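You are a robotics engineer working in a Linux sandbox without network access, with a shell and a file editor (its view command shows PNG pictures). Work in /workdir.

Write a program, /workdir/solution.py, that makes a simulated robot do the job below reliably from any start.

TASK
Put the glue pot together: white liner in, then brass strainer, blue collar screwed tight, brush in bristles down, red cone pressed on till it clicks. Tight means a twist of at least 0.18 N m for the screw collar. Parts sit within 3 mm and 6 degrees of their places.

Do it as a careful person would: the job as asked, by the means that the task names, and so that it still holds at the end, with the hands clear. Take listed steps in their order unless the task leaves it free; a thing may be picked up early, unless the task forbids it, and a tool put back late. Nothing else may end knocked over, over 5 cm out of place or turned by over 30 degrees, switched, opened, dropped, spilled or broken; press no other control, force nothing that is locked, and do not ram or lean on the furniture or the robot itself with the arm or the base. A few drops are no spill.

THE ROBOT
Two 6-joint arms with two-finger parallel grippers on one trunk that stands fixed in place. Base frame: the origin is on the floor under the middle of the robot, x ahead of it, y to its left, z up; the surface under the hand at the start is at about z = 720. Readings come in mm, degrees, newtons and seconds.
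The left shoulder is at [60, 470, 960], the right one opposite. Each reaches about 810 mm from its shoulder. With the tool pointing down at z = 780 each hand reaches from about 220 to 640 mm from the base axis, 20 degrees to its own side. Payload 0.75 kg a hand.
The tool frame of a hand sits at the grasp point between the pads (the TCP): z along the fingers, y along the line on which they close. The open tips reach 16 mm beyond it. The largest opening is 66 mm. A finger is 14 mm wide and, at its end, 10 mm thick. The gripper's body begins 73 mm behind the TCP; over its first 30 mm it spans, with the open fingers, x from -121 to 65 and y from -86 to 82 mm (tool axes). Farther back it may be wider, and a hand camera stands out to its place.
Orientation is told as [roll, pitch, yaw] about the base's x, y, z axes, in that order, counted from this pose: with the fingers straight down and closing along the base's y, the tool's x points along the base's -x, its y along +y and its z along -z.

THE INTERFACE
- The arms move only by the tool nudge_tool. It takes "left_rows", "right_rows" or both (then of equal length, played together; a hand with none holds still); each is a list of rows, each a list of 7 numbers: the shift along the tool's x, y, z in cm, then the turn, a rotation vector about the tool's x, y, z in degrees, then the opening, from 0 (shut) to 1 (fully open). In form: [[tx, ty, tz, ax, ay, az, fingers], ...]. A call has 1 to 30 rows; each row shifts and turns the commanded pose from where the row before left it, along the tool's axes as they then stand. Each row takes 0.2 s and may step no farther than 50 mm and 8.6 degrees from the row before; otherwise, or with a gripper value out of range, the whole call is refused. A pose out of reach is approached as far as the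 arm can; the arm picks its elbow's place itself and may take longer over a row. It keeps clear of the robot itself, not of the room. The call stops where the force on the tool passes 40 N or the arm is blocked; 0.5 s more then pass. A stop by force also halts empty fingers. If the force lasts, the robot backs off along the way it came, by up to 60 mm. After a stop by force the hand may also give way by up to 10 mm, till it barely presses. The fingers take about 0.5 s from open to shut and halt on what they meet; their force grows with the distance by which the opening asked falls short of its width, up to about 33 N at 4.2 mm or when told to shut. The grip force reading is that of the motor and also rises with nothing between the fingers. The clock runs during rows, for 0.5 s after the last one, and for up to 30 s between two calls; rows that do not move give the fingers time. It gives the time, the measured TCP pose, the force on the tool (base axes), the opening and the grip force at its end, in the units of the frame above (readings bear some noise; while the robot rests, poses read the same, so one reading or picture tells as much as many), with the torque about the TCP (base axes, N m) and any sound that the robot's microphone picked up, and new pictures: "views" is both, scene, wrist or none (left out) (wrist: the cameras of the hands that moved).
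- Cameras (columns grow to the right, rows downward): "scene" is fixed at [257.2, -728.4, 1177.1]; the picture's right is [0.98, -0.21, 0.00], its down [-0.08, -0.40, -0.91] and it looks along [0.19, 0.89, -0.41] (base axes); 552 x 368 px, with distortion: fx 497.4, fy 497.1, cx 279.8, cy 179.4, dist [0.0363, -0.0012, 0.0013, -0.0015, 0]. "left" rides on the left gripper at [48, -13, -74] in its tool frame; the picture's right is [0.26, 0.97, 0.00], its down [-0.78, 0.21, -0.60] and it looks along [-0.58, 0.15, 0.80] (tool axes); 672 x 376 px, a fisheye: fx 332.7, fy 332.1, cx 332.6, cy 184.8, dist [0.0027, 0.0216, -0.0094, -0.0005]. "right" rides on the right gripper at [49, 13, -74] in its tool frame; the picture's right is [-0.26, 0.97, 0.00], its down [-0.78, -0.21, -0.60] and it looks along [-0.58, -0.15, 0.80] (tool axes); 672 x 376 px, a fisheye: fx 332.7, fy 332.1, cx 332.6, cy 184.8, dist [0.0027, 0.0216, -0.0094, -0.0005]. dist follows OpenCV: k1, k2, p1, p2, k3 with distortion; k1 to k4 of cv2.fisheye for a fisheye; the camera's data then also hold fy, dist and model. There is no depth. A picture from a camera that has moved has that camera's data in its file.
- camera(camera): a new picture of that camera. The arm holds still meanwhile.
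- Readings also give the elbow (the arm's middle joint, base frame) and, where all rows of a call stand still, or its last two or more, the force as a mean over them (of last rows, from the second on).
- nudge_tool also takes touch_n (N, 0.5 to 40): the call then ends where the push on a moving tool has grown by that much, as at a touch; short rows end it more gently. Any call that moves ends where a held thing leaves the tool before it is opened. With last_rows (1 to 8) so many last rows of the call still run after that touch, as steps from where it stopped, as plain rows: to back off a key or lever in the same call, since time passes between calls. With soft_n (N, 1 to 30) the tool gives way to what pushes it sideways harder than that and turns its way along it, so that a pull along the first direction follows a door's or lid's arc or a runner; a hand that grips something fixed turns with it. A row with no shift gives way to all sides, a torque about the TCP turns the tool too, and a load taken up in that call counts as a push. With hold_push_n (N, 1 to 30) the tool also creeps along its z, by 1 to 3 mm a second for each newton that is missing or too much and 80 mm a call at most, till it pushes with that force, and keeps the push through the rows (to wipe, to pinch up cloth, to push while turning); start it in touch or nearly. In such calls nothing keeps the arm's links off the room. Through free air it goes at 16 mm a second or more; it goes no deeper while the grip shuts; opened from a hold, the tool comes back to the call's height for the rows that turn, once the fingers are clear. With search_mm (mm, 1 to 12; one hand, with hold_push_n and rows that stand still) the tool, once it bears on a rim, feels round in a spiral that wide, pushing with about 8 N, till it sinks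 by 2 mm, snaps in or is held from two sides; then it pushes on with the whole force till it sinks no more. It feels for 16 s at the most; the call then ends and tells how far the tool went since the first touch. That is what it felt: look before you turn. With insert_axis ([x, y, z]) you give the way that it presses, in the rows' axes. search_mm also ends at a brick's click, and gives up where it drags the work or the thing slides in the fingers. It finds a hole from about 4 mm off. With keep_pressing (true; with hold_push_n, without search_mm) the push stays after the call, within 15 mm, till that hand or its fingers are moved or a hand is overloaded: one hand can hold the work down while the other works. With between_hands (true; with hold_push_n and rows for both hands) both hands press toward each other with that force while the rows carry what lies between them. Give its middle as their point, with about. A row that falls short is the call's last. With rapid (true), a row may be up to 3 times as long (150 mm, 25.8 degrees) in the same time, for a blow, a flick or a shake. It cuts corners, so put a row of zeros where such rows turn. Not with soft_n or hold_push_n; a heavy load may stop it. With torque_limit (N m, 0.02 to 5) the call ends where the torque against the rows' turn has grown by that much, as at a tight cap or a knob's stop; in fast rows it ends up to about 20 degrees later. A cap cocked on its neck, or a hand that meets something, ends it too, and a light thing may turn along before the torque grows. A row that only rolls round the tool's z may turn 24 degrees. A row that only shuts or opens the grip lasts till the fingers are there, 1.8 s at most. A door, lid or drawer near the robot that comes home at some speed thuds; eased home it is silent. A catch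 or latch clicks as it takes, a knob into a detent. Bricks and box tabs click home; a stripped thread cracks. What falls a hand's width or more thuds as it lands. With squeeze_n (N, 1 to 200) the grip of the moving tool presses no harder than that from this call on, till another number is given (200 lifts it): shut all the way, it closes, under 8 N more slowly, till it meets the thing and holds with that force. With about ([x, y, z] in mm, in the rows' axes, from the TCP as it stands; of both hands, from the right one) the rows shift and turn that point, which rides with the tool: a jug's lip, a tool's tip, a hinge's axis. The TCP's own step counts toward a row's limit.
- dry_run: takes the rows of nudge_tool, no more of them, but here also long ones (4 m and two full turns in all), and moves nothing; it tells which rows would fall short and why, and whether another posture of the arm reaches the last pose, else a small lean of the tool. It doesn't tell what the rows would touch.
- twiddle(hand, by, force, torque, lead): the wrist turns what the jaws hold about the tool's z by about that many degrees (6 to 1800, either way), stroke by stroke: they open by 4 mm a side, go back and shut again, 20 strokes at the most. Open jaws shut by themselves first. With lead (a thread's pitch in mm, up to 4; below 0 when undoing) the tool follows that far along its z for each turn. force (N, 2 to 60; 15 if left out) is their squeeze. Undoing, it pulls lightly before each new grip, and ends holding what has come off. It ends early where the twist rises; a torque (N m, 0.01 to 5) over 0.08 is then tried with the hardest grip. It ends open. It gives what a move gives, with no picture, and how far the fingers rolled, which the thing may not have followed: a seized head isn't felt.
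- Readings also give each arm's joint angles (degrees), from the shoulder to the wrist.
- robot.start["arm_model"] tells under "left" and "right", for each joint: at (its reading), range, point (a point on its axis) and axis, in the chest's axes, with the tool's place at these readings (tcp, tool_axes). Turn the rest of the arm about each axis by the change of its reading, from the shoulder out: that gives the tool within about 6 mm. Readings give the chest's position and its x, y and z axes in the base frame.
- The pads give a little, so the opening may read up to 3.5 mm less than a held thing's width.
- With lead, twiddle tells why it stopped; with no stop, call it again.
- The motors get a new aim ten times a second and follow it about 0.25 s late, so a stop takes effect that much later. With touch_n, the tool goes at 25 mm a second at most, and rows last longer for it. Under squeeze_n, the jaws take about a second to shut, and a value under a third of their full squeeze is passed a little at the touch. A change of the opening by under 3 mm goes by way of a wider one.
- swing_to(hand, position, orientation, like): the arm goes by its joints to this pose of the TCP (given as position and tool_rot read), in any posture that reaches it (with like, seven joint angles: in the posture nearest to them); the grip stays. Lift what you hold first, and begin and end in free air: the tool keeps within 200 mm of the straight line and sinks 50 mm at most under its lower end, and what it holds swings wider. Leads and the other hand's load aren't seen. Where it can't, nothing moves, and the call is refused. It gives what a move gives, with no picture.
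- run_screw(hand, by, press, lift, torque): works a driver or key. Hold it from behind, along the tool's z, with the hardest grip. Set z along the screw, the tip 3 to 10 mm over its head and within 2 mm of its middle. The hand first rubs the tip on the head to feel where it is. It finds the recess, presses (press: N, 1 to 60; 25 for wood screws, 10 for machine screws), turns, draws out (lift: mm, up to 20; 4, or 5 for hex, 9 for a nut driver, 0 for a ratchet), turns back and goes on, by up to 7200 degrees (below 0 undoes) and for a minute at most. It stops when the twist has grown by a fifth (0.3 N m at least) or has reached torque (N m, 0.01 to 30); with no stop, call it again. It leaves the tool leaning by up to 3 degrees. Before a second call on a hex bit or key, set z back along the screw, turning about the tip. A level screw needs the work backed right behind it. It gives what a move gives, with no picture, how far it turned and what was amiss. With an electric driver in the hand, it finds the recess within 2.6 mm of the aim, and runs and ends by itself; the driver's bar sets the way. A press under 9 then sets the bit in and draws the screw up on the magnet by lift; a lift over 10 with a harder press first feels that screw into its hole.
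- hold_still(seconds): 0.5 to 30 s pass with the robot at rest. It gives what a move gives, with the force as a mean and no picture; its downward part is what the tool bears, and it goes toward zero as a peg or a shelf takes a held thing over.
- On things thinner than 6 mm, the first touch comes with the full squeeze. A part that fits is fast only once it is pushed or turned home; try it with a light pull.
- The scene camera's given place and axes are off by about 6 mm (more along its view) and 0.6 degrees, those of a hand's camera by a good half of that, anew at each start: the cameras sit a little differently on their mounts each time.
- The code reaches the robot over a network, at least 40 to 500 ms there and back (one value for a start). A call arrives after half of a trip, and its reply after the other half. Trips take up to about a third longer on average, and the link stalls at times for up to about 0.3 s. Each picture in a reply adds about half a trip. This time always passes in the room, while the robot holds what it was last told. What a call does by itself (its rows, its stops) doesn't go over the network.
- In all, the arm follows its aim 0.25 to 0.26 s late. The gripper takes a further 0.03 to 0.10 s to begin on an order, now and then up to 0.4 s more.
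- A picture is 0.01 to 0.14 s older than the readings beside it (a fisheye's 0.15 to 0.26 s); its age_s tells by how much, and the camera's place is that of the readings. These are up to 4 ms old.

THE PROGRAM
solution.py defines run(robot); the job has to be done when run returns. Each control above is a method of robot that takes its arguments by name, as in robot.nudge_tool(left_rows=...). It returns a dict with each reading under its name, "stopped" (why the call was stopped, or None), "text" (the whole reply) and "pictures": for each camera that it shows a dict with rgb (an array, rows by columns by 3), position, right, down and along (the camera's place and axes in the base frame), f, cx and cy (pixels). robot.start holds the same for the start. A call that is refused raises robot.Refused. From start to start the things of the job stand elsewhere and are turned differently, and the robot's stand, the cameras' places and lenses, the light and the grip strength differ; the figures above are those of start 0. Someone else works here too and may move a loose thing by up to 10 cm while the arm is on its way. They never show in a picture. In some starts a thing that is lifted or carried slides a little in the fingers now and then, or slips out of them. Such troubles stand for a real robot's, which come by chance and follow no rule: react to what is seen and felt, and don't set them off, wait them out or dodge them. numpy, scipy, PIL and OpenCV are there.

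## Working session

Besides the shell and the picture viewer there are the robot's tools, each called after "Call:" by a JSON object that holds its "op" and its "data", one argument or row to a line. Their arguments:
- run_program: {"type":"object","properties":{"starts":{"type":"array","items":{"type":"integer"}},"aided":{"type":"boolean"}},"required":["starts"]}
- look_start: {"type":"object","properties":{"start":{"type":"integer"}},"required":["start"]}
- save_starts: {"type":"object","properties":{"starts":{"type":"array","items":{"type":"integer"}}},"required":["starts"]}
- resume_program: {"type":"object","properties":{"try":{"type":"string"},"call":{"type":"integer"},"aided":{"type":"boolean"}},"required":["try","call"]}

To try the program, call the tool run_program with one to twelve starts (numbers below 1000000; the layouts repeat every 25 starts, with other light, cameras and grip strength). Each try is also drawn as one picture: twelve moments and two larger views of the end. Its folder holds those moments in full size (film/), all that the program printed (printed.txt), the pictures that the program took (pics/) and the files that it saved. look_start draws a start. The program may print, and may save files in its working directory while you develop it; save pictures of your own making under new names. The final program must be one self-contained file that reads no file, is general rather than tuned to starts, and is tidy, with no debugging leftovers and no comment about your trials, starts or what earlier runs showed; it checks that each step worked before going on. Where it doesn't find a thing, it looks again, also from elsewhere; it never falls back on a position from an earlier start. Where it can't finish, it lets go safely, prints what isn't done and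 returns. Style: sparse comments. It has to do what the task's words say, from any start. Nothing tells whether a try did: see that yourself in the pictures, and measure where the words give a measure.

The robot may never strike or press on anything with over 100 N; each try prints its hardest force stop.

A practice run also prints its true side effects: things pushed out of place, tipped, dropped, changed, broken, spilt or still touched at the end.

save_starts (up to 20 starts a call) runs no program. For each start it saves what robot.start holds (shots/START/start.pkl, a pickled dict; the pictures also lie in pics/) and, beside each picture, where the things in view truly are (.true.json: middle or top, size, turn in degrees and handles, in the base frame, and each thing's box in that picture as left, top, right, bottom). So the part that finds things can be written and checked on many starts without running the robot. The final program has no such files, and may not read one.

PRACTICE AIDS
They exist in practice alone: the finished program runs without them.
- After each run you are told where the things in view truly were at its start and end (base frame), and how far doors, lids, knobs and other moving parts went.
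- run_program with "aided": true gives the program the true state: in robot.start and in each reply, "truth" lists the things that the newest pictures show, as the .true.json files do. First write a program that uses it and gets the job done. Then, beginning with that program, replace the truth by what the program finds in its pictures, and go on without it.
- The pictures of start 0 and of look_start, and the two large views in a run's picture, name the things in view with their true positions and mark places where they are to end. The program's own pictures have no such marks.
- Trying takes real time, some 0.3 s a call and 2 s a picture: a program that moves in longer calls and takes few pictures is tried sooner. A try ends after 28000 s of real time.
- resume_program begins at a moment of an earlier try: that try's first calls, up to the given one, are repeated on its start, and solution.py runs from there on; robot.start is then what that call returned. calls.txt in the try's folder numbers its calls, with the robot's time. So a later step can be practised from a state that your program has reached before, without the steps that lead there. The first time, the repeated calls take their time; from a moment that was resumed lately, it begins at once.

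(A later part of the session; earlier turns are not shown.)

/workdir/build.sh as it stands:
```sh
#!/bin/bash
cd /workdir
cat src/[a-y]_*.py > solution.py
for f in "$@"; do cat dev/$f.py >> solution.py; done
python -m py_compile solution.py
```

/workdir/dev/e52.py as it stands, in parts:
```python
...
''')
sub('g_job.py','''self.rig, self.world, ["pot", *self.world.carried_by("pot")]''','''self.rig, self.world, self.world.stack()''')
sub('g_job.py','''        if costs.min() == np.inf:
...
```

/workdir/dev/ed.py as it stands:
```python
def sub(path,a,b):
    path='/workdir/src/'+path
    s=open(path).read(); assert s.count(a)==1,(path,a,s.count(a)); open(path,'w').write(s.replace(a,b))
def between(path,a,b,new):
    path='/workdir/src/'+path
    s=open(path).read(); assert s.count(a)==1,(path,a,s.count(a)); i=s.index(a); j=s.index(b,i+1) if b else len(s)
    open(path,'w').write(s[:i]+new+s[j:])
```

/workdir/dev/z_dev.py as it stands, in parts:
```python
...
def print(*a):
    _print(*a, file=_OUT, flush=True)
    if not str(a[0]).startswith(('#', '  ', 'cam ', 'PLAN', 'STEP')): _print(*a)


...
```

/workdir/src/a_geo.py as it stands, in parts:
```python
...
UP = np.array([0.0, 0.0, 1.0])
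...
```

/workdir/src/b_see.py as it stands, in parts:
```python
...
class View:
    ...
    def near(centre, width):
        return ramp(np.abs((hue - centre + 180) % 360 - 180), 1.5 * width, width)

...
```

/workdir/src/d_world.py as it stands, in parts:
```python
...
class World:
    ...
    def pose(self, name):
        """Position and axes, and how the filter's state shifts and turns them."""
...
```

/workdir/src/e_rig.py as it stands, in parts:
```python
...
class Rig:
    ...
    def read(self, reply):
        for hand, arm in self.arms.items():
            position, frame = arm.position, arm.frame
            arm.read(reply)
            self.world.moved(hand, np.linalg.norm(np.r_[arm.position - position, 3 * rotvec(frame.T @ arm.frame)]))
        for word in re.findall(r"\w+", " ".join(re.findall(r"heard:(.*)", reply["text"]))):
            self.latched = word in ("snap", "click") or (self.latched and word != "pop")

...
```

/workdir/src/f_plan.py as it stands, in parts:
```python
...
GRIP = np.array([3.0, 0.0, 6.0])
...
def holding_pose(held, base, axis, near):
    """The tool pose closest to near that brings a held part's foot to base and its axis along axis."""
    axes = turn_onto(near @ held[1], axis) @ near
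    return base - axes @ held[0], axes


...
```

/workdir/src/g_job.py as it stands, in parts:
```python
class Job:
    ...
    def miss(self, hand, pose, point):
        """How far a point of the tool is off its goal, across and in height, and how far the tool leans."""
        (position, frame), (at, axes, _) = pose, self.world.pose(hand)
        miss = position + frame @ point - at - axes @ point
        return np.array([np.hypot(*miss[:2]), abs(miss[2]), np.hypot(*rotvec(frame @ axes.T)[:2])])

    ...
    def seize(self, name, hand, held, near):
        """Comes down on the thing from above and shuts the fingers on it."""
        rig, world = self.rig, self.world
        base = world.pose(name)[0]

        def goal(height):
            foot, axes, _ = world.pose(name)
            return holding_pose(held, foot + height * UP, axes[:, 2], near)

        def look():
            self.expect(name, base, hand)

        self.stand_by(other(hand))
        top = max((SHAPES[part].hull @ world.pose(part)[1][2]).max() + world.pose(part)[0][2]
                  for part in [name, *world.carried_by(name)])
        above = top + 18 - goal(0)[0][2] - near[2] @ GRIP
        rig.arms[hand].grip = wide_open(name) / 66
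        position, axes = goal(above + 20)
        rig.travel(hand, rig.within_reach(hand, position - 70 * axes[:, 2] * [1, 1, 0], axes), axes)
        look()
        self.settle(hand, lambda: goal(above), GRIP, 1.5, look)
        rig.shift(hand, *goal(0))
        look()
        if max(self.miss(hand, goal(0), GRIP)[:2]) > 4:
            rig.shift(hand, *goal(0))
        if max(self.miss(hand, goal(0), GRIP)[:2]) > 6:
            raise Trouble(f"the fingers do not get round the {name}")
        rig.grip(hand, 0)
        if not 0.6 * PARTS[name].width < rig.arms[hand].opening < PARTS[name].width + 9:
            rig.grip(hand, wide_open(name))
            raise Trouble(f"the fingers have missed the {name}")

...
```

Call:
{"op": "run_program", "data": {
  "starts": [94,95,96,97,98,99],
  "aided": true
}}

```text
start 94: the program ran to its end; ended at 763 s after 246 calls; force stops 0; side effects: none; picture: runs/037_start94/film.png
truly, at the start (base frame, mm): glue pot middle [497.0, -56.0, 759.0], turned -83.0 degrees; liner middle [491.0, 95.0, 755.0], turned -174.0 degrees; strainer middle [537.0, 187.0, 755.0], turned 119.0 degrees; pot brush middle [641.0, -119.0, 777.0], turned -94.0 degrees; screw collar middle [522.0, -190.0, 740.0], turned -61.0 degrees; cone cap middle [630.0, -266.0, 748.0], turned -70.0 degrees; brush holder middle [642.0, -60.0, 749.0], turned -90.0 degrees
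truly, at the end (base frame, mm): glue pot middle [486.0, -63.0, 759.0], turned -84.0 degrees; screw collar middle [486.0, -63.0, 810.0], turned -88.0 degrees; cone cap middle [486.0, -63.0, 849.0], turned -55.0 degrees; heater switch middle [732.0, 376.0, 831.0], turned to -45.0 degrees (shut -45.0, open 45.0); belt speed dial middle [732.0, 319.0, 831.0], turned to -45.0 degrees (shut -45.0, open 45.0); temperature dial middle [732.0, 433.0, 831.0], turned to 0.0 degrees (shut -45.0, open 45.0); belt switch middle [732.0, 262.0, 831.0], turned to -45.0 degrees (shut -45.0, open 45.0); gluer switch middle [732.0, 205.0, 831.0], turned to -45.0 degrees (shut -45.0, open 45.0)
truly, parts that move: gluer switch turns from -45 (shut) to 45 (open) degrees: -45 at the start, -45 to -45 on the way, -45 at the end; belt switch turns from -45 (shut) to 45 (open) degrees: -45 at the start, -45 to -45 on the way, -45 at the end; belt speed dial turns from -45 (shut) to 45 (open) degrees: -45 at the start, -45 to -45 on the way, -45 at the end; heater switch turns from -45 (shut) to 45 (open) degrees: -45 at the start, -45 to -45 on the way, -45 at the end; temperature dial turns from -45 (shut) to 45 (open) degrees: 0 at the start, 0 to 0 on the way, 0 at the end
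DROP liner stage 3.663756310609192 seating [77.1  3.4  0.2]
With the liner: dropped on purpose.
DROP strainer stage 4.253821114688549 seating [85.6  3.9  0.2]
With the strainer: dropped on purpose.
DROP collar stage 2.2945211664516156 seating [37.4  1.5  0.2]
With the collar: dropped on purpose.
DROP brush stage 4.563305267414307 seating [90.5  4.7  0.1]
With the brush: dropped on purpose.
DROP cone stage 3.111633370154661 seating [73.3  5.4  0.3]
With the cone: dropped on purpose.
The glue pot is put together.
real 916 cpu 183 calls 246

start 95: the program ran to its end; ended at 402 s after 128 calls; force stops 3, the hardest at 48 N; side effects: none; picture: runs/037_start95/film.png
truly, at the start (base frame, mm): glue pot middle [370.0, 140.0, 759.0], turned -90.0 degrees; liner middle [377.0, 294.0, 755.0], turned 59.0 degrees; strainer middle [367.0, 379.0, 755.0], turned 37.0 degrees; pot brush middle [351.0, -74.0, 777.0], turned -73.0 degrees; screw collar middle [328.0, 19.0, 740.0], turned -18.0 degrees; cone cap middle [498.0, -3.0, 748.0], turned -39.0 degrees; gluer switch middle [582.0, 405.0, 831.0], turned to -45.0 degrees (shut -45.0, open 45.0); belt switch middle [582.0, 462.0, 831.0], turned to -45.0 degrees (shut -45.0, open 45.0); belt speed dial middle [582.0, 519.0, 831.0], turned to -45.0 degrees (shut -45.0, open 45.0); brush holder middle [492.0, 140.0, 749.0], turned -90.0 degrees; temperature dial middle [582.0, 633.0, 831.0], turned to 0.0 degrees (shut -45.0, open 45.0)
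truly, at the end (base frame, mm): glue pot middle [371.0, 140.0, 759.0], turned -90.0 degrees; liner middle [370.0, 140.0, 773.0], turned 61.0 degrees; strainer middle [369.0, 139.0, 781.0], turned -29.0 degrees; pot brush middle [351.0, -74.0, 777.0], turned -73.0 degrees; screw collar middle [360.0, 134.0, 821.0], turned 77.0 degrees; cone cap middle [498.0, -3.0, 748.0], turned -39.0 degrees; belt switch middle [582.0, 462.0, 831.0], turned to -45.0 degrees (shut -45.0, open 45.0); gluer switch middle [582.0, 405.0, 831.0], turned to -45.0 degrees (shut -45.0, open 45.0); belt speed dial middle [582.0, 519.0, 831.0], turned to -45.0 degrees (shut -45.0, open 45.0); brush holder middle [492.0, 140.0, 749.0], turned -90.0 degrees
truly, parts that move: gluer switch turns from -45 (shut) to 45 (open) degrees: -45 at the start, -45 to -45 on the way, -45 at the end; belt switch turns from -45 (shut) to 45 (open) degrees: -45 at the start, -45 to -45 on the way, -45 at the end; belt speed dial turns from -45 (shut) to 45 (open) degrees: -45 at the start, -45 to -45 on the way, -45 at the end; temperature dial turns from -45 (shut) to 45 (open) degrees: 0 at the start, 0 to 0 on the way, 0 at the end; heater switch turns from -45 (shut) to 45 (open) degrees: -45 at the start, -45 to -45 on the way, -45 at the end
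DROP liner stage 4.277105039780494 seating [72.1  5.2  0.2]
With the liner: dropped on purpose.
DROP strainer stage 2.225745993844595 seating [88.5  3.4  0.2]
With the strainer: dropped on purpose.
DROP collar stage 3.6498111723975084 seating [49.6  3.8  0.2]
With the collar: dropped on purpose.
With the collar: stopped in row 10 (left hand): the force on the tool passed its limit at 40 N (the readings are from after the stop); the commanded pose is now the measured one.
With the collar: the fingers do not get round the collar.
With the collar: stopped in row 8 (left hand): the force on the tool passed its limit at 40 N (the readings are from after the stop); the commanded pose is now the measured one.
With the collar: stopped in row 5 (left hand): the force on the tool passed its limit at 48 N (the readings are from after the stop); the commanded pose is now the measured one.
Giving up: the collar does not get into its place.
Not done: collar, brush, cone.
real 604 cpu 131 calls 128

start 96: the program ran to its end; ended at 755 s after 141 calls; force stops 0; side effects: gp strainer on the floor; picture: runs/037_start96/film.png
truly, at the start (base frame, mm): glue pot middle [424.0, 27.0, 759.0], turned -89.0 degrees; liner middle [481.0, 216.0, 755.0], turned 94.0 degrees; strainer middle [366.0, 173.0, 755.0], turned -38.0 degrees; pot brush middle [528.0, -188.0, 777.0], turned 155.0 degrees; screw collar middle [395.0, -172.0, 740.0], turned -162.0 degrees; cone cap middle [538.0, 95.0, 748.0], turned -110.0 degrees; gluer switch middle [632.0, 255.0, 831.0], turned to -45.0 degrees (shut -45.0, open 45.0); belt switch middle [632.0, 312.0, 831.0], turned to -45.0 degrees (shut -45.0, open 45.0); belt speed dial middle [632.0, 369.0, 831.0], turned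 to -45.0 degrees (shut -45.0, open 45.0); brush holder middle [542.0, -10.0, 749.0], turned -90.0 degrees; heater switch middle [632.0, 426.0, 831.0], turned to -45.0 degrees (shut -45.0, open 45.0); temperature dial middle [632.0, 483.0, 831.0], turned to 0.0 degrees (shut -45.0, open 45.0)
truly, at the end (base frame, mm): glue pot middle [424.0, 27.0, 759.0], turned -89.0 degrees; liner middle [424.0, 27.0, 772.0], turned -131.0 degrees; strainer middle [332.0, 114.0, 22.0], turned 143.0 degrees; pot brush middle [528.0, -188.0, 777.0], turned 155.0 degrees; screw collar middle [395.0, -172.0, 740.0], turned -162.0 degrees; cone cap middle [538.0, 95.0, 748.0], turned -110.0 degrees; belt speed dial middle [632.0, 369.0, 831.0], turned to -45.0 degrees (shut -45.0, open 45.0); heater switch middle [632.0, 426.0, 831.0], turned to -45.0 degrees (shut -45.0, open 45.0); belt switch middle [632.0, 312.0, 831.0], turned to -45.0 degrees (shut -45.0, open 45.0); temperature dial middle [632.0, 483.0, 831.0], turned to 0.0 degrees (shut -45.0, open 45.0); gluer switch middle [632.0, 255.0, 831.0], turned to -45.0 degrees (shut -45.0, open 45.0)
truly, parts that move: gluer switch turns from -45 (shut) to 45 (open) degrees: -45 at the start, -45 to -45 on the way, -45 at the end; belt switch turns from -45 (shut) to 45 (open) degrees: -45 at the start, -45 to -45 on the way, -45 at the end; belt speed dial turns from -45 (shut) to 45 (open) degrees: -45 at the start, -45 to -45 on the way, -45 at the end; heater switch turns from -45 (shut) to 45 (open) degrees: -45 at the start, -45 to -45 on the way, -45 at the end; temperature dial turns from -45 (shut) to 45 (open) degrees: 0 at the start, 0 to 0 on the way, 0 at the end
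DROP liner stage 3.586215001814308 seating [69.7  4.7  0.2]
With the liner: dropped on purpose.
DROP strainer stage 5.415109978622328 seating [78.7  4.5  0.4]
With the strainer: dropped on purpose.
With the strainer: no hand has a way to move the strainer.
Giving up: the strainer is nowhere to be seen.
Not done: strainer, collar, brush, cone.
real 990 cpu 374 calls 141

start 97: the program ran to its end; ended at 1068 s after 264 calls; force stops 0; side effects: gp cone on the floor; picture: runs/037_start97/film.png
truly, at the start (base frame, mm): glue pot middle [383.0, 62.0, 759.0], turned -87.0 degrees; liner middle [341.0, 206.0, 755.0], turned -20.0 degrees; strainer middle [469.0, 296.0, 755.0], turned -73.0 degrees; pot brush middle [307.0, -46.0, 777.0], turned -176.0 degrees; screw collar middle [375.0, -101.0, 740.0], turned 179.0 degrees; cone cap middle [430.0, 178.0, 748.0], turned 120.0 degrees; gluer switch middle [582.0, 355.0, 831.0], turned to -45.0 degrees (shut -45.0, open 45.0); belt switch middle [582.0, 412.0, 831.0], turned to -45.0 degrees (shut -45.0, open 45.0); brush holder middle [492.0, 90.0, 749.0], turned -90.0 degrees; belt speed dial middle [582.0, 469.0, 831.0], turned to -45.0 degrees (shut -45.0, open 45.0)
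truly, at the end (base frame, mm): glue pot middle [384.0, 62.0, 759.0], turned -88.0 degrees; pot brush middle [382.0, 63.0, 809.0], turned -167.0 degrees; screw collar middle [384.0, 62.0, 810.0], turned -173.0 degrees; gluer switch middle [582.0, 355.0, 831.0], turned to -45.0 degrees (shut -45.0, open 45.0); belt switch middle [582.0, 412.0, 831.0], turned to -45.0 degrees (shut -45.0, open 45.0); belt speed dial middle [582.0, 469.0, 831.0], turned to -45.0 degrees (shut -45.0, open 45.0); heater switch middle [582.0, 526.0, 831.0], turned to -45.0 degrees (shut -45.0, open 45.0); temperature dial middle [582.0, 583.0, 831.0], turned to 0.0 degrees (shut -45.0, open 45.0); brush holder middle [492.0, 90.0, 749.0], turned -90.0 degrees
truly, parts that move: gluer switch turns from -45 (shut) to 45 (open) degrees: -45 at the start, -45 to -45 on the way, -45 at the end; belt switch turns from -45 (shut) to 45 (open) degrees: -45 at the start, -45 to -45 on the way, -45 at the end; belt speed dial turns from -45 (shut) to 45 (open) degrees: -45 at the start, -45 to -45 on the way, -45 at the end; heater switch turns from -45 (shut) to 45 (open) degrees: -45 at the start, -45 to -45 on the way, -45 at the end; temperature dial turns from -45 (shut) to 45 (open) degrees: 0 at the start, 0 to 0 on the way, 0 at the end
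DROP liner stage 2.782921157487466 seating [78.9  2.1  0.1]
With the liner: dropped on purpose.
DROP strainer stage 5.480821614769091 seating [76.2  5.8  0.1]
With the strainer: dropped on purpose.
DROP collar stage 3.9236736480934544 seating [42.6  3.9  0.2]
With the collar: dropped on purpose.
DROP brush stage 2.0386278065231447 seating [100.    1.    0.2]
With the brush: dropped on purpose.
DROP cone stage 5.105926717733793 seating [61.7  4.5  0.1]
With the cone: dropped on purpose.
Giving up: the cone is nowhere to be seen.
Not done: cone.
real 1287 cpu 418 calls 264

start 98: the program ran to its end; ended at 617 s after 206 calls; force stops 0; side effects: none; picture: runs/037_start98/film.png
truly, at the start (base frame, mm): glue pot middle [362.0, -104.0, 759.0], turned 4.0 degrees; liner middle [306.0, 129.0, 755.0], turned 140.0 degrees; strainer middle [429.0, 44.0, 755.0], turned -106.0 degrees; pot brush middle [470.0, -278.0, 777.0], turned -54.0 degrees; screw collar middle [342.0, -264.0, 740.0], turned -38.0 degrees; cone cap middle [473.0, -186.0, 748.0], turned 178.0 degrees; brush holder middle [492.0, -60.0, 749.0], turned -90.0 degrees; gluer switch middle [582.0, 205.0, 831.0], turned to -45.0 degrees (shut -45.0, open 45.0); belt switch middle [582.0, 262.0, 831.0], turned to -45.0 degrees (shut -45.0, open 45.0); belt speed dial middle [582.0, 319.0, 831.0], turned to -45.0 degrees (shut -45.0, open 45.0)
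truly, at the end (base frame, mm): glue pot middle [363.0, -103.0, 759.0], turned 3.0 degrees; screw collar middle [363.0, -103.0, 810.0], turned -44.0 degrees; cone cap middle [363.0, -103.0, 849.0], turned -167.0 degrees; heater switch middle [582.0, 376.0, 831.0], turned to -45.0 degrees (shut -45.0, open 45.0); belt speed dial middle [582.0, 319.0, 831.0], turned to -45.0 degrees (shut -45.0, open 45.0); temperature dial middle [582.0, 433.0, 831.0], turned to 0.0 degrees (shut -45.0, open 45.0); belt switch middle [582.0, 262.0, 831.0], turned to -45.0 degrees (shut -45.0, open 45.0); gluer switch middle [582.0, 205.0, 831.0], turned to -45.0 degrees (shut -45.0, open 45.0); brush holder middle [492.0, -60.0, 749.0], turned -90.0 degrees
truly, parts that move: gluer switch turns from -45 (shut) to 45 (open) degrees: -45 at the start, -45 to -45 on the way, -45 at the end; belt switch turns from -45 (shut) to 45 (open) degrees: -45 at the start, -45 to -45 on the way, -45 at the end; belt speed dial turns from -45 (shut) to 45 (open) degrees: -45 at the start, -45 to -45 on the way, -45 at the end; heater switch turns from -45 (shut) to 45 (open) degrees: -45 at the start, -45 to -45 on the way, -45 at the end; temperature dial turns from -45 (shut) to 45 (open) degrees: 0 at the start, 0 to 0 on the way, 0 at the end
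DROP liner stage 2.7643208917591577 seating [78.9  3.3  0.1]
With the liner: dropped on purpose.
DROP strainer stage 3.3635878457554043 seating [72.1  3.5  0.3]
With the strainer: dropped on purpose.
DROP collar stage 3.380146126575587 seating [47.2  2.4  0.3]
With the collar: dropped on purpose.
DROP brush stage 2.5955071720292096 seating [94.1  3.6  0.2]
With the brush: dropped on purpose.
DROP cone stage 4.669882197597367 seating [68.4  5.9  0.6]
With the cone: dropped on purpose.
The glue pot is put together.
real 792 cpu 170 calls 206

start 99: the program ran to its end; ended at 844 s after 272 calls; force stops 0; side effects: none; picture: runs/037_start99/film.png
truly, at the start (base frame, mm): glue pot middle [465.0, -72.0, 759.0], turned -85.0 degrees; liner middle [494.0, 154.0, 755.0], turned 82.0 degrees; strainer middle [517.0, 51.0, 755.0], turned -72.0 degrees; pot brush middle [590.0, 113.0, 777.0], turned -55.0 degrees; screw collar middle [425.0, 54.0, 740.0], turned 10.0 degrees; cone cap middle [432.0, -181.0, 748.0], turned 7.0 degrees; gluer switch middle [682.0, 205.0, 831.0], turned to -45.0 degrees (shut -45.0, open 45.0); brush holder middle [592.0, -60.0, 749.0], turned -90.0 degrees; belt switch middle [682.0, 262.0, 831.0], turned to -45.0 degrees (shut -45.0, open 45.0); belt speed dial middle [682.0, 319.0, 831.0], turned to -45.0 degrees (shut -45.0, open 45.0)
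truly, at the end (base frame, mm): glue pot middle [466.0, -72.0, 759.0], turned -85.0 degrees; screw collar middle [466.0, -72.0, 810.0], turned 44.0 degrees; cone cap middle [466.0, -72.0, 849.0], turned 13.0 degrees; heater switch middle [682.0, 376.0, 831.0], turned to -45.0 degrees (shut -45.0, open 45.0); belt speed dial middle [682.0, 319.0, 831.0], turned to -45.0 degrees (shut -45.0, open 45.0); temperature dial middle [682.0, 433.0, 831.0], turned to 0.0 degrees (shut -45.0, open 45.0); belt switch middle [682.0, 262.0, 831.0], turned to -45.0 degrees (shut -45.0, open 45.0); gluer switch middle [682.0, 205.0, 831.0], turned to -45.0 degrees (shut -45.0, open 45.0)
truly, parts that move: gluer switch turns from -45 (shut) to 45 (open) degrees: -45 at the start, -45 to -45 on the way, -45 at the end; belt switch turns from -45 (shut) to 45 (open) degrees: -45 at the start, -45 to -45 on the way, -45 at the end; belt speed dial turns from -45 (shut) to 45 (open) degrees: -45 at the start, -45 to -45 on the way, -45 at the end; heater switch turns from -45 (shut) to 45 (open) degrees: -45 at the start, -45 to -45 on the way, -45 at the end; temperature dial turns from -45 (shut) to 45 (open) degrees: 0 at the start, 0 to 0 on the way, 0 at the end
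DROP liner stage 2.726576829213589 seating [72.9  3.1  0.2]
With the liner: dropped on purpose.
DROP strainer stage 4.5895585787723086 seating [75.   4.6  0.1]
With the strainer: dropped on purpose.
DROP collar stage 2.962881349164382 seating [41.   3.2  0.2]
With the collar: dropped on purpose.
DROP brush stage 4.196545538915812 seating [90.3  4.3  0. ]
With the brush: dropped on purpose.
DROP cone stage 3.48415513660382 seating [69.3  3.   0.1]
With the cone: dropped on purpose.
The glue pot is put together.
real 993 cpu 200 calls 272
```

```bash
cd /workdir && python dev/sm.py 037; n=$(grep -n "DROP collar" runs/037_start95/debug.txt | head -1 | cut -d: -f1); tail -n +$n runs/037_start95/debug.txt | cut -c1-300 | grep -v "miss \[" | sed 's/pot[*?]\[[^|]*| //' | head -75
```

```text
start94 247 strokes 4 Tz [0.18, 0.3, 0.45] F 22 search 0 uns 0 heard ['thud', 'snap'] off {} ['find liner', 'push_home liner', 'push_home liner', 'find strainer', 'slide_pot', 'find collar', 'find brush', 'find cone', 'push_home cone', 'insert linerx2', 'pick conex2', 'pick linerx2', 'insert conex2']
start95 129 strokes 0 Tz [] F 38 search 0 uns 0 heard [] off {'strainer': (2, 0, 1), 'screw col': (13, 11, 32), 'pot brush': (215, -32, 0), 'cone cap': (191, -101, 0)} ['find liner', 'find strainer', 'find collar', 'pick linerx2', 'pick collarx5', 'insert linerx2']
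start96 142 strokes 0 Tz [] F 18 search 0 uns 0 heard ['thud'] off {'strainer': (127, -759, 84), 'screw col': (201, -70, 0), 'pot brush': (239, -32, 0), 'cone cap': (133, -101, 0)} ['find liner', 'find strainer', 'find strainer', 'pick linerx2', 'insert linerx2']
start97 265 strokes 4 Tz [0.32, 0.37, 0.41] F 15 search 0 uns 0 heard ['thud', 'thud', 'thud'] off {'pot brush': (2, 0, 0), 'cone cap': (268, -831, 101)} ['find liner', 'find strainer', 'put_down strainer', 'find collar', 'find brush', 'find cone', 'pick strainerx3', 'insert strainerx2', 'pick collarx2', 'insert collarx2']
start98 207 strokes 4 Tz [0.31, 0.37, 0.45] F 23 search 0 uns 0 heard ['thud', 'snap'] off {'pot brush': (2, 0, 0)} ['find liner', 'find strainer', 'find collar', 'find brush', 'find cone', 'push_home cone', 'pick linerx2', 'insert brushx2', 'pick brushx2', 'insert linerx2']
start99 273 strokes 4 Tz [0.15, 0.33, 0.43] F 23 search 0 uns 0 heard ['snap'] off {} ['find liner', 'push_home liner', 'push_home liner', 'find strainer', 'find collar', 'find brush', 'find cone', 'push_home cone', 'pick strainerx2', 'pick linerx2', 'insert brushx2', 'insert strainerx2', 'pick brushx2', 'pick collarx2', 'insert linerx2', 'insert collarx2']
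DROP collar stage 3.6498111723975084 seating [49.6  3.8  0.2]
#81 t270.4 nudge l n2  p[370.3 139.4 863. ] F[-0.2  0.3  3.4] Tz-0.02 op63.3/0.0 
#82 t272.3 nudge l n6  p[370.6 138.9 892.2] F[-1.7  0.9 -4.3] Tz0.01 op63.3/0.0 
#83 t273.8 nudge l n2  p[370.7 138.3 893.9] F[ 0.2 -0.2 -4.4] Tz-0.01 op0.3/22.1 
With the collar: dropped on purpose.
#84 t279.9 nudge l n25  p[371.5 137.5 896. ] F[ 3.9 -2.3 -2.1] Tz0.0 op65.7/0.1 
STEP find collar
    see #85 r:col(103,0.83,0.4) l:pot(40,0.93,1.1) l:col(351,0.67,1.7) l:con(79,1.00,1.2) l:hol(110,0.98,1.3) r:pot(123,0.74,0.6) r:col(103,0.82,1.1) r:bru(76,0.86,1.9) r:con(45,0.96,2.8) r:hol(72,0.74,2.1) s:pot(163,0.90,1.7) s:lin(27,0.87,2.3) s:col(114,0.78,1.2) s:bru(73,0.92,2.0) s:con(56,1.00,1
        col*[373.1 134.9 806.7][-20.2 -21.2] at[-1.1 -1.7 85. ] T[-4.1  3.4 -0.7]t31y53
    see #86 l:pot(38,1.00,1.6) l:col(339,0.69,0.8) l:con(77,1.00,0.6) l:hol(116,0.99,1.1) r:pot(124,0.74,0.7) r:col(103,0.82,1.1) r:bru(76,0.86,2.0) r:con(45,0.96,2.8) r:hol(72,0.73,1.9)
        col*[373.2 134.9 806.7][-20.2 -21.1] at[-1.1 -1.7 85. ] T[-4.2  3.4 -0.7]t31y53
    seating collar [15.5 14.  30.6]
PLAN collar left grasp (0, None) cost 18 heading -72
STEP pick collar left
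#87 t304.0 nudge l n12  p[340.  109.6 885.5] F[-4.2  7.3  0.5] Tz0.0 op65.7/0.0 
    see #88 l:pot(164,0.79,2.9) l:col(384,0.83,1.8) l:bru(87,0.89,1.8) l:con(81,1.00,1.1) l:hol(121,0.84,0.8)
        col*[373.2 134.9 806.6][-20.4 -21. ] at[-1.  -1.9 85.1] T[-4.2  3.4 -0.6]t31y53
#89 t308.1 nudge l n10  p[363.9 134.7 870.6] F[ 2.2 -1.6  3.4] Tz0.1 op65.7/0.1 
    see #90 l:pot(116,0.98,1.6) l:col(441,0.64,2.3) l:bru(44,0.85,1.2) l:con(82,0.99,1.1) l:hol(164,0.91,1.2)
        col*[373.2 134.8 806.6][-20.4 -20.8] at[-1. -2. 85.] T[-4.1  3.4 -0.7]t31y53
#91 t312.5 nudge l n10  p[362.4 128.9 844. ] F[-9.5  1.6 23.6] Tz0.11 op65.6/0.1 
    see #92 l:pot(128,0.87,3.4) l:bru(34,0.89,0.9) l:con(88,1.00,0.8) l:hol(72,0.78,0.6)
        col?[373.2 134.8 806.6][-20.4 -20.8] at[-1.  -2.  85.1] T[-8.2  1.4 -2.6]t38y60
    see #93 l:pot(136,0.83,3.0) l:bru(34,0.90,1.0) l:con(88,1.00,0.7) l:hol(70,0.79,1.1) r:pot(125,0.79,1.1) r:col(44,0.84,11.6) r:bru(76,0.81,2.3) r:con(45,0.99,2.9) r:hol(71,0.72,1.6) s:pot(163,0.88,1.5) s:lin(28,0.80,3.1) s:col(70,0.98,1.7) s:bru(73,0.92,1.8) s:con(56,1.00,1.7) s:hol(103,0.91,0.8
        col*[372.3 134.2 806.1][-26.4 -24.2] at[-2.  -2.7 84.5] T[-5.1  3.2 -0.5]t39y61
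#94 t319.3 nudge l n11  p[358.  123.6 844.7] F[-2.4  0.5  6.1] Tz0.03 op65.7/0.2 ['stops so far: 1, the hardest at 40 N', 'stopped in row 10 (left hand): the force on the tool passed its limit at 40 N (the readings are from after the stop); the commanded pose is now the measured one']
With the collar: stopped in row 10 (left hand): the force on the tool passed its limit at 40 N (the readings are from after the stop); the commanded pose is now the measured one.
#95 t321.4 nudge l n7  p[357.9 123.7 886.4] F[-0.5  1.5 -4.7] Tz-0.11 op66.2/0.2 ['stops so far: 1, the hardest at 40 N']
#96 ['stops so far: 1, the hardest at 40 N']
    see #96 l:pot(155,0.87,8.7) l:col(371,0.67,2.6) l:bru(54,0.79,1.9) l:con(80,1.00,1.0) l:hol(164,0.88,1.4) STRAY8.9 l:pot(155,0.87,8.4) r:pot(119,0.74,0.8) r:col(101,0.79,1.6) r:bru(76,0.83,2.1) r:con(45,0.97,2.7) r:hol(71,0.64,1.1)
        col*[371.6 134.1 806.4][-25.9 -24.3] at[-2.7 -2.8 84.9] T[-4.6  3.3  0. ]t38y65
    seating collar [15.4 18.6 38.2]
PLAN collar left grasp (0, None) cost 22 heading -77
STEP pick collar left
#97 t327.5 nudge l n9  p[330.5 101.3 891.2] F[ 1.  -2.4  2.4] Tz0.07 op66.2/0.0 ['stops so far: 1, the hardest at 40 N']
#98 ['stops so far: 1, the hardest at 40 N']
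    see #98 l:pot(165,0.83,1.8) l:col(363,0.80,1.5) l:bru(71,0.90,2.2) l:con(77,1.00,0.9) l:hol(130,0.87,1.3)
        col*[371.6 134.1 806.6][-25.9 -24.4] at[-2.8 -2.9 85. ] T[-4.6  3.3 -0.1]t38y65
#99 t331.6 nudge l n10  p[361.3 131.6 869.5] F[ 1.1 -3.1  2.5] Tz0.06 op66.2/0.0 ['stops so far: 1, the hardest at 40 N']
#100 ['stops so far: 1, the hardest at 40 N']
    see #100 l:pot(143,0.98,2.1) l:col(419,0.68,2.2) l:con(82,1.00,0.9) l:hol(175,0.89,1.5)
        col*[371.5 134.2 806.6][-25.7 -24.6] at[-2.9 -2.9 85.2] T[-4.6  3.3 -0.2]t38y65
#101 t336.0 nudge l n10  p[358.1 123.7 845.1] F[-8.9  0.  27.1] Tz0.2 op65.3/0.0 ['stops so far: 1, the hardest at 40 N']
#102 ['stops so far: 1, the hardest at 40 N']
    see #102 l:pot(137,0.82,2.7) l:col(538,0.62,8.7) l:con(88,1.00,1.2) l:hol(95,0.78,1.0)
        col?[371.5 134.2 806.7][-25.7 -24.7] at[-3.  -3.  85.2] T[-5.7  2.4 -1.2]t41y67
#103 ['stops so far: 1, the hardest at 40 N']
    see #103 l:pot(139,0.83,2.8) l:col(535,0.60,11.7) l:con(88,1.00,1.2) l:hol(91,0.74,0.5) r:pot(119,0.82,0.9) r:col(46,0.72,2.8) r:bru(76,0.82,2.3) r:con(45,1.00,2.8) r:hol(71,0.73,1.5) s:pot(163,0.87,1.3) s:col(56,0.96,4.2) s:bru(73,0.92,1.9) s:con(56,1.00,1.6) s:hol(103,0.91,0.9)
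        col*[371.4 133.9 807. ][-25.9 -24.7] at[-3.1 -3.1 85.5] T[-5.5  2.6 -1.5]t41y68
#104 t342.7 nudge l n7  p[354.6 122.7 836.9] F[-15.4  -4.   34.9] Tz0.25 op65.9/0.1 ['stops so far: 1, the hardest at 40 N']
With the collar: the fingers do not get round the collar.
#105 t345.1 nudge l n8  p[359.9 133.5 848.9] F[-3.3 -2.8 -3.9] Tz-0.04 op66.2/0.2 ['stops so far: 1, the hardest at 40 N']
#106 t347.1 nudge l n6  p[365.2 138.7 885.4] F[-1.   1.7 -4.5] Tz-0.13 op66.2/0.0 ['stops so far: 1, the hardest at 40 N']
#107 ['stops so far: 1, the hardest at 40 N']
    see #107 l:pot(114,0.86,1.1) l:con(81,1.00,1.1) l:hol(177,0.91,1.0) r:pot(118,0.76,0.9) r:col(96,0.80,17.2) r:bru(76,0.83,2.1) r:con(45,0.99,2.9) r:hol(71,0.74,1.7)
        col*[373.9 134.7 809.4][-23.  -15.9] at[-0.7 -2.5 87.8] T[-3.9  5.8 -3.7]t26y61
    seating collar [18.3 13.6 29.1]
PLAN collar left grasp (0, None) cost 17 heading -74
STEP pick collar left
#108 t352.9 nudge l n8  p[337.5 116.  896.2] F[ 1.7 -1.9  3.4] Tz0.06 op66.2/0.0 ['stops so far: 1, the hardest at 40 N']
#109 ['stops so far: 1, the hardest at 40 N']
    see #109 l:pot(185,0.76,11.1) l:col(332,0.86,4.3) l:bru(115,0.83,2.1) l:con(76,1.00,1.3) l:hol(131,0.86,0.8) STRAY11.4 l:pot(185,0.76,10.8)
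        col*[373.5 135.8 806.5][-22.4 -11.1] at[-1.1 -1.4 85. ] T[-3.8  3.  -1.3]t26y61
#110 t357.7 nudge l n12  p[363.4 138.3 872.5] F[ 1.1 -2.3  3.1] Tz0.14 op66.2/0.0 ['stops so far: 1, the hardest at 40 N']
#111 ['stops so far: 1, the hardest at 40 N']
    see #111 l:pot(107,0.88,1.8) l:col(445,0.76,1.3) l:bru(97,0.93,2.1) l:con(81,1.00,1.2) l:hol(175,0.91,0.9)
        col*[373.5 135.9 806.4][-22.2 -11.4] at[-1.2 -1.4 84.9] T[-3.9  3.  -1.2]t26y61
#112 t361.9 nudge l n10  p[362.5 134.1 843.6] F[-8.3  1.1 23.9] Tz0.04 op66.1/0.0 ['stops so far: 1, the hardest at 40 N']
#113 ['stops so far: 1, the hardest at 40 N']
    see #113 l:pot(107,0.88,4.3) l:bru(55,0.81,1.4) l:con(86,1.00,1.0) l:hol(109,0.83,0.5)
        col?[373.7 135.8 806.3][-22.2 -11.5] at[-1.1 -1.5 85.1] T[-7.   1.1 -4.2]t34y68
#114 ['stops so far: 1, the hardest at 40 N']
    see #114 l:pot(105,0.82,4.1) l:bru(55,0.84,1.2) l:con(86,1.00,1.6) l:hol(108,0.84,0.9) r:pot(127,0.77,1.0) r:col(95,0.82,12.2) r:bru(76,0.79,2.0) r:con(45,0.99,3.0) r:hol(71,0.71,1.6) s:pot(160,0.88,1.8) s:lin(28,0.71,2.9) s:col(70,0.98,1.8) s:bru(72,0.91,2.0) s:con(56,1.00,1.6) s:hol(103,0.91,1
        col*[373.  136.1 804.5][-26.4 -17.2] at[-1.9 -1.4 83.2] T[-4.9  2.8 -1. ]t34y69
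#115 t369.1 nudge l n11  p[360.5 129.4 844.3] F[-1.  -4.4  7.8] Tz0.04 op65.7/0.0 ['stops so far: 2, the hardest at 40 N', 'stopped in row 8 (left hand): the force on the tool passed its limit at 40 N (the readings are from after the stop); the commanded pose is now the measured one']
```

```bash
cd /workdir && n=$(grep -n "DROP strainer" runs/037_start96/debug.txt | head -1 | cut -d: -f1); tail -n +$n runs/037_start96/debug.txt | cut -c1-250 | grep -v "miss \[" | sed 's/pot[*?]\[[^|]*| //' | head -24
```

```text
DROP strainer stage 5.415109978622328 seating [78.7  4.5  0.4]
#68 t225.0 nudge l n2  p[424.2  14.4 897.3] F[-3.6  4.3  0.3] Tz-0.02 op53.4/0.0 
#69 t227.0 nudge l n6  p[424.3  13.7 933.2] F[-1.7  0.9 -4.9] Tz0.03 op53.4/0.0 ['heard: thud, thud']
#70 t228.3 nudge l n2  p[424.2  13.4 935.2] F[ 7.3 -9.6  0.8] Tz-0.03 op0.2/24.6 
With the strainer: dropped on purpose.
#71 t234.4 nudge l n25  p[424.3  13.  939.7] F[ 0.5  0.8 -1.8] Tz0.0 op66.1/0.0 
STEP find strainer
    see #72 l:pot(87,0.99,2.1) l:lin(89,1.00,1.3) l:col(49,0.99,0.8) l:bru(95,0.85,2.2) l:con(81,0.97,1.2) l:hol(155,0.92,1.2) r:pot(167,0.91,1.6) r:lin(74,0.98,1.3) r:col(151,0.92,1.5) r:bru(80,0.86,2.6) r:con(39,0.98,2.1) r:hol(86,0.86,0.8) s:pot(1
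        lin*[422.9  27.8 736.2][-0.1  0.1] at[ 0.5  0.2 16.6] T[ 1.1 -0.9  0.6]t0y-131
#73 t253.4 nudge l n26  p[314.4 150.8 945.7] F[ 6.  -6.7  0.2] Tz0.01 op66.1/0.1 
    see #74 l:pot(268,0.82,1.3) l:lin(123,0.94,1.1) l:col(58,0.97,0.8) l:bru(74,0.82,2.0) l:con(65,0.99,1.7) l:hol(110,0.82,0.8) s:pot(156,0.92,1.8) s:lin(70,0.99,1.2) s:col(130,0.92,1.1) s:bru(35,0.90,1.6)
        lin*[422.9  27.7 736.2][-0.1  0.2] at[ 0.4  0.2 16.6] T[ 1.1 -0.8  0.6]t0y-131
#75 t267.6 nudge l n21  p[363.3 369.9 989.5] F[ 6.4 -1.3  1.6] Tz-0.06 op66.1/0.1 
#76 t272.7 nudge r n22  p[ 312.1 -149.5  950.5] F[-3.3 -3.6 -0.8] Tz-0.01 op66.0/0.0 
    see #77 r:pot(255,0.88,2.0) r:lin(115,0.96,0.3) r:col(198,0.91,1.5) r:con(49,0.98,1.9) r:hol(115,0.88,0.8) s:pot(163,0.94,1.6) s:lin(67,1.00,0.8) s:col(130,0.92,1.1) s:bru(73,0.90,2.1) s:con(39,1.00,2.0) s:hol(81,0.91,0.7)
        lin*[422.8  27.8 736.2][-0.1  0.1] at[ 0.4  0.2 16.6] T[ 1.3 -0.8  0.6]t0y-131
#78 t285.7 nudge r n22  p[ 360.2 -369.1  993.6] F[6.4 0.4 1.2] Tz-0.02 op66.0/0.0 
#79 t292.0 nudge l n28  p[472.9 131.3 952.9] F[-9.8  8.7 -2.2] Tz-0.06 op66.1/0.1 
    see #80 l:pot(204,0.83,0.8) l:lin(143,0.95,1.1) l:col(64,1.00,1.3) l:con(81,0.99,0.8) l:hol(100,0.91,1.8) s:pot(157,0.92,1.7) s:lin(71,0.99,1.1) s:col(130,0.91,1.0) s:bru(39,0.88,1.7)
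        lin*[422.8  27.8 736.2][-0.   0.1] at[ 0.5  0.2 16.6] T[ 1.2 -0.8  0.6]t0y-131
#81 t305.7 nudge l n29  p[361.2 371.4 987.5] F[ 7.1 -2.3  1.6] Tz-0.04 op66.1/0.1 
#82 t312.1 nudge r n28  p[ 467.1 -138.2  953.4] F[-10.8  -7.7  -2.4] Tz0.01 op66.0/0.1 
    see #83 r:pot(215,0.83,1.9) r:lin(84,0.96,1.2) r:bru(114,0.82,1.0) r:hol(132,0.87,0.9) s:pot(164,0.93,1.6) s:lin(71,1.00,1.1) s:col(130,0.92,1.0) s:bru(73,0.90,2.1) s:con(39,1.00,2.1) s:hol(81,0.93,0.7)
        lin*[422.9  27.8 736.2][-0.   0.1] at[ 0.4  0.2 16.6] T[ 1.2 -0.9  0.6]t0y-131
```

```bash
cd /workdir/dev && python - <<'EOF'
import re,glob,numpy as np
v=[]
for f in glob.glob('/workdir/runs/03[0-7]*/debug.txt'):
    t=open(f).read()
    for m in re.finditer(r'((?:    miss \[.*\]\n){2})#\d+ t\S+ nudge . n2 ',t):
        a=[list(map(float,x.split())) for x in re.findall(r'\[(.*?)\]',m.group(1))];v.append(max(a[0][:2]))
    for m in re.finditer(r'    miss \[(.*)\]\n#\d+ t\S+ nudge .*\n    miss \[(.*)\]\n#\d+ t\S+ nudge . n2 .*/[23]\d\.\d',t):
        print(f.split('/')[-2],m.group(1),'->',m.group(2))
print(len(v),np.percentile(v,[50,90,99,100]))
EOF
```

```text
030_start47 4.3 2.  0.5 -> 3.3 2.6 0.5
036_start90 4.3 3.2 0.6 -> 1.5 1.  0.3
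032_start69 5.5 3.5 1.1 -> 3.7 2.6 0.8
032_start69 3.4 4.6 0.6 -> 2.1 2.5 0.4
036_start89 3.6 4.  0.4 -> 2.8 2.4 0.4
031_start58 3.9 5.9 0.7 -> 0.5 2.2 0.3
030_start52 3.4 5.1 0.7 -> 3.  3.4 0.6
037_start97 4.3 2.  0.6 -> 1.7 2.1 0.2
032_start73 0.6 4.6 0.8 -> 0.7 1.9 0.3
031_start66 3.9 4.  0.5 -> 1.6 2.7 0.2
035_start87 0.9 5.1 0.2 -> 1.4 1.8 0.4
034_start83 4.2 0.3 0.3 -> 0.9 0.1 0.4
395 [1.5   2.8   3.706 3.9  ]
```

```bash
cd /workdir/dev && cat > e54.py <<'EOF'
from ed import *
sub('g_job.py','''        """Comes down on the thing from above and shuts the fingers on it."""
        rig, world = self.rig, self.world
        base = world.pose(name)[0]

        def goal(height):
            foot, axes, _ = world.pose(name)
            return holding_pose(held, foot + height * UP, axes[:, 2], near)
''','''        """Comes down on the thing, square to the line on which the fingers close, and shuts them on it."""
        rig, world = self.rig, self.world
        base, way = world.pose(name)[0], UP - near[2, 1] * near[:, 1]

        def goal(height):
            foot, axes, _ = world.pose(name)
            return holding_pose(held, foot + height * way / way[2], axes[:, 2], near)
''')
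sub('g_job.py','''        if max(self.miss(hand, goal(0), GRIP)[:2]) > 4:''','''        if 4 < max(self.miss(hand, goal(0), GRIP)[:2]) < 8:''')
EOF
python e54.py && cd .. && ./build.sh && python dev/unused.py && ./build.sh z_dev
```

```text
unused def run
```

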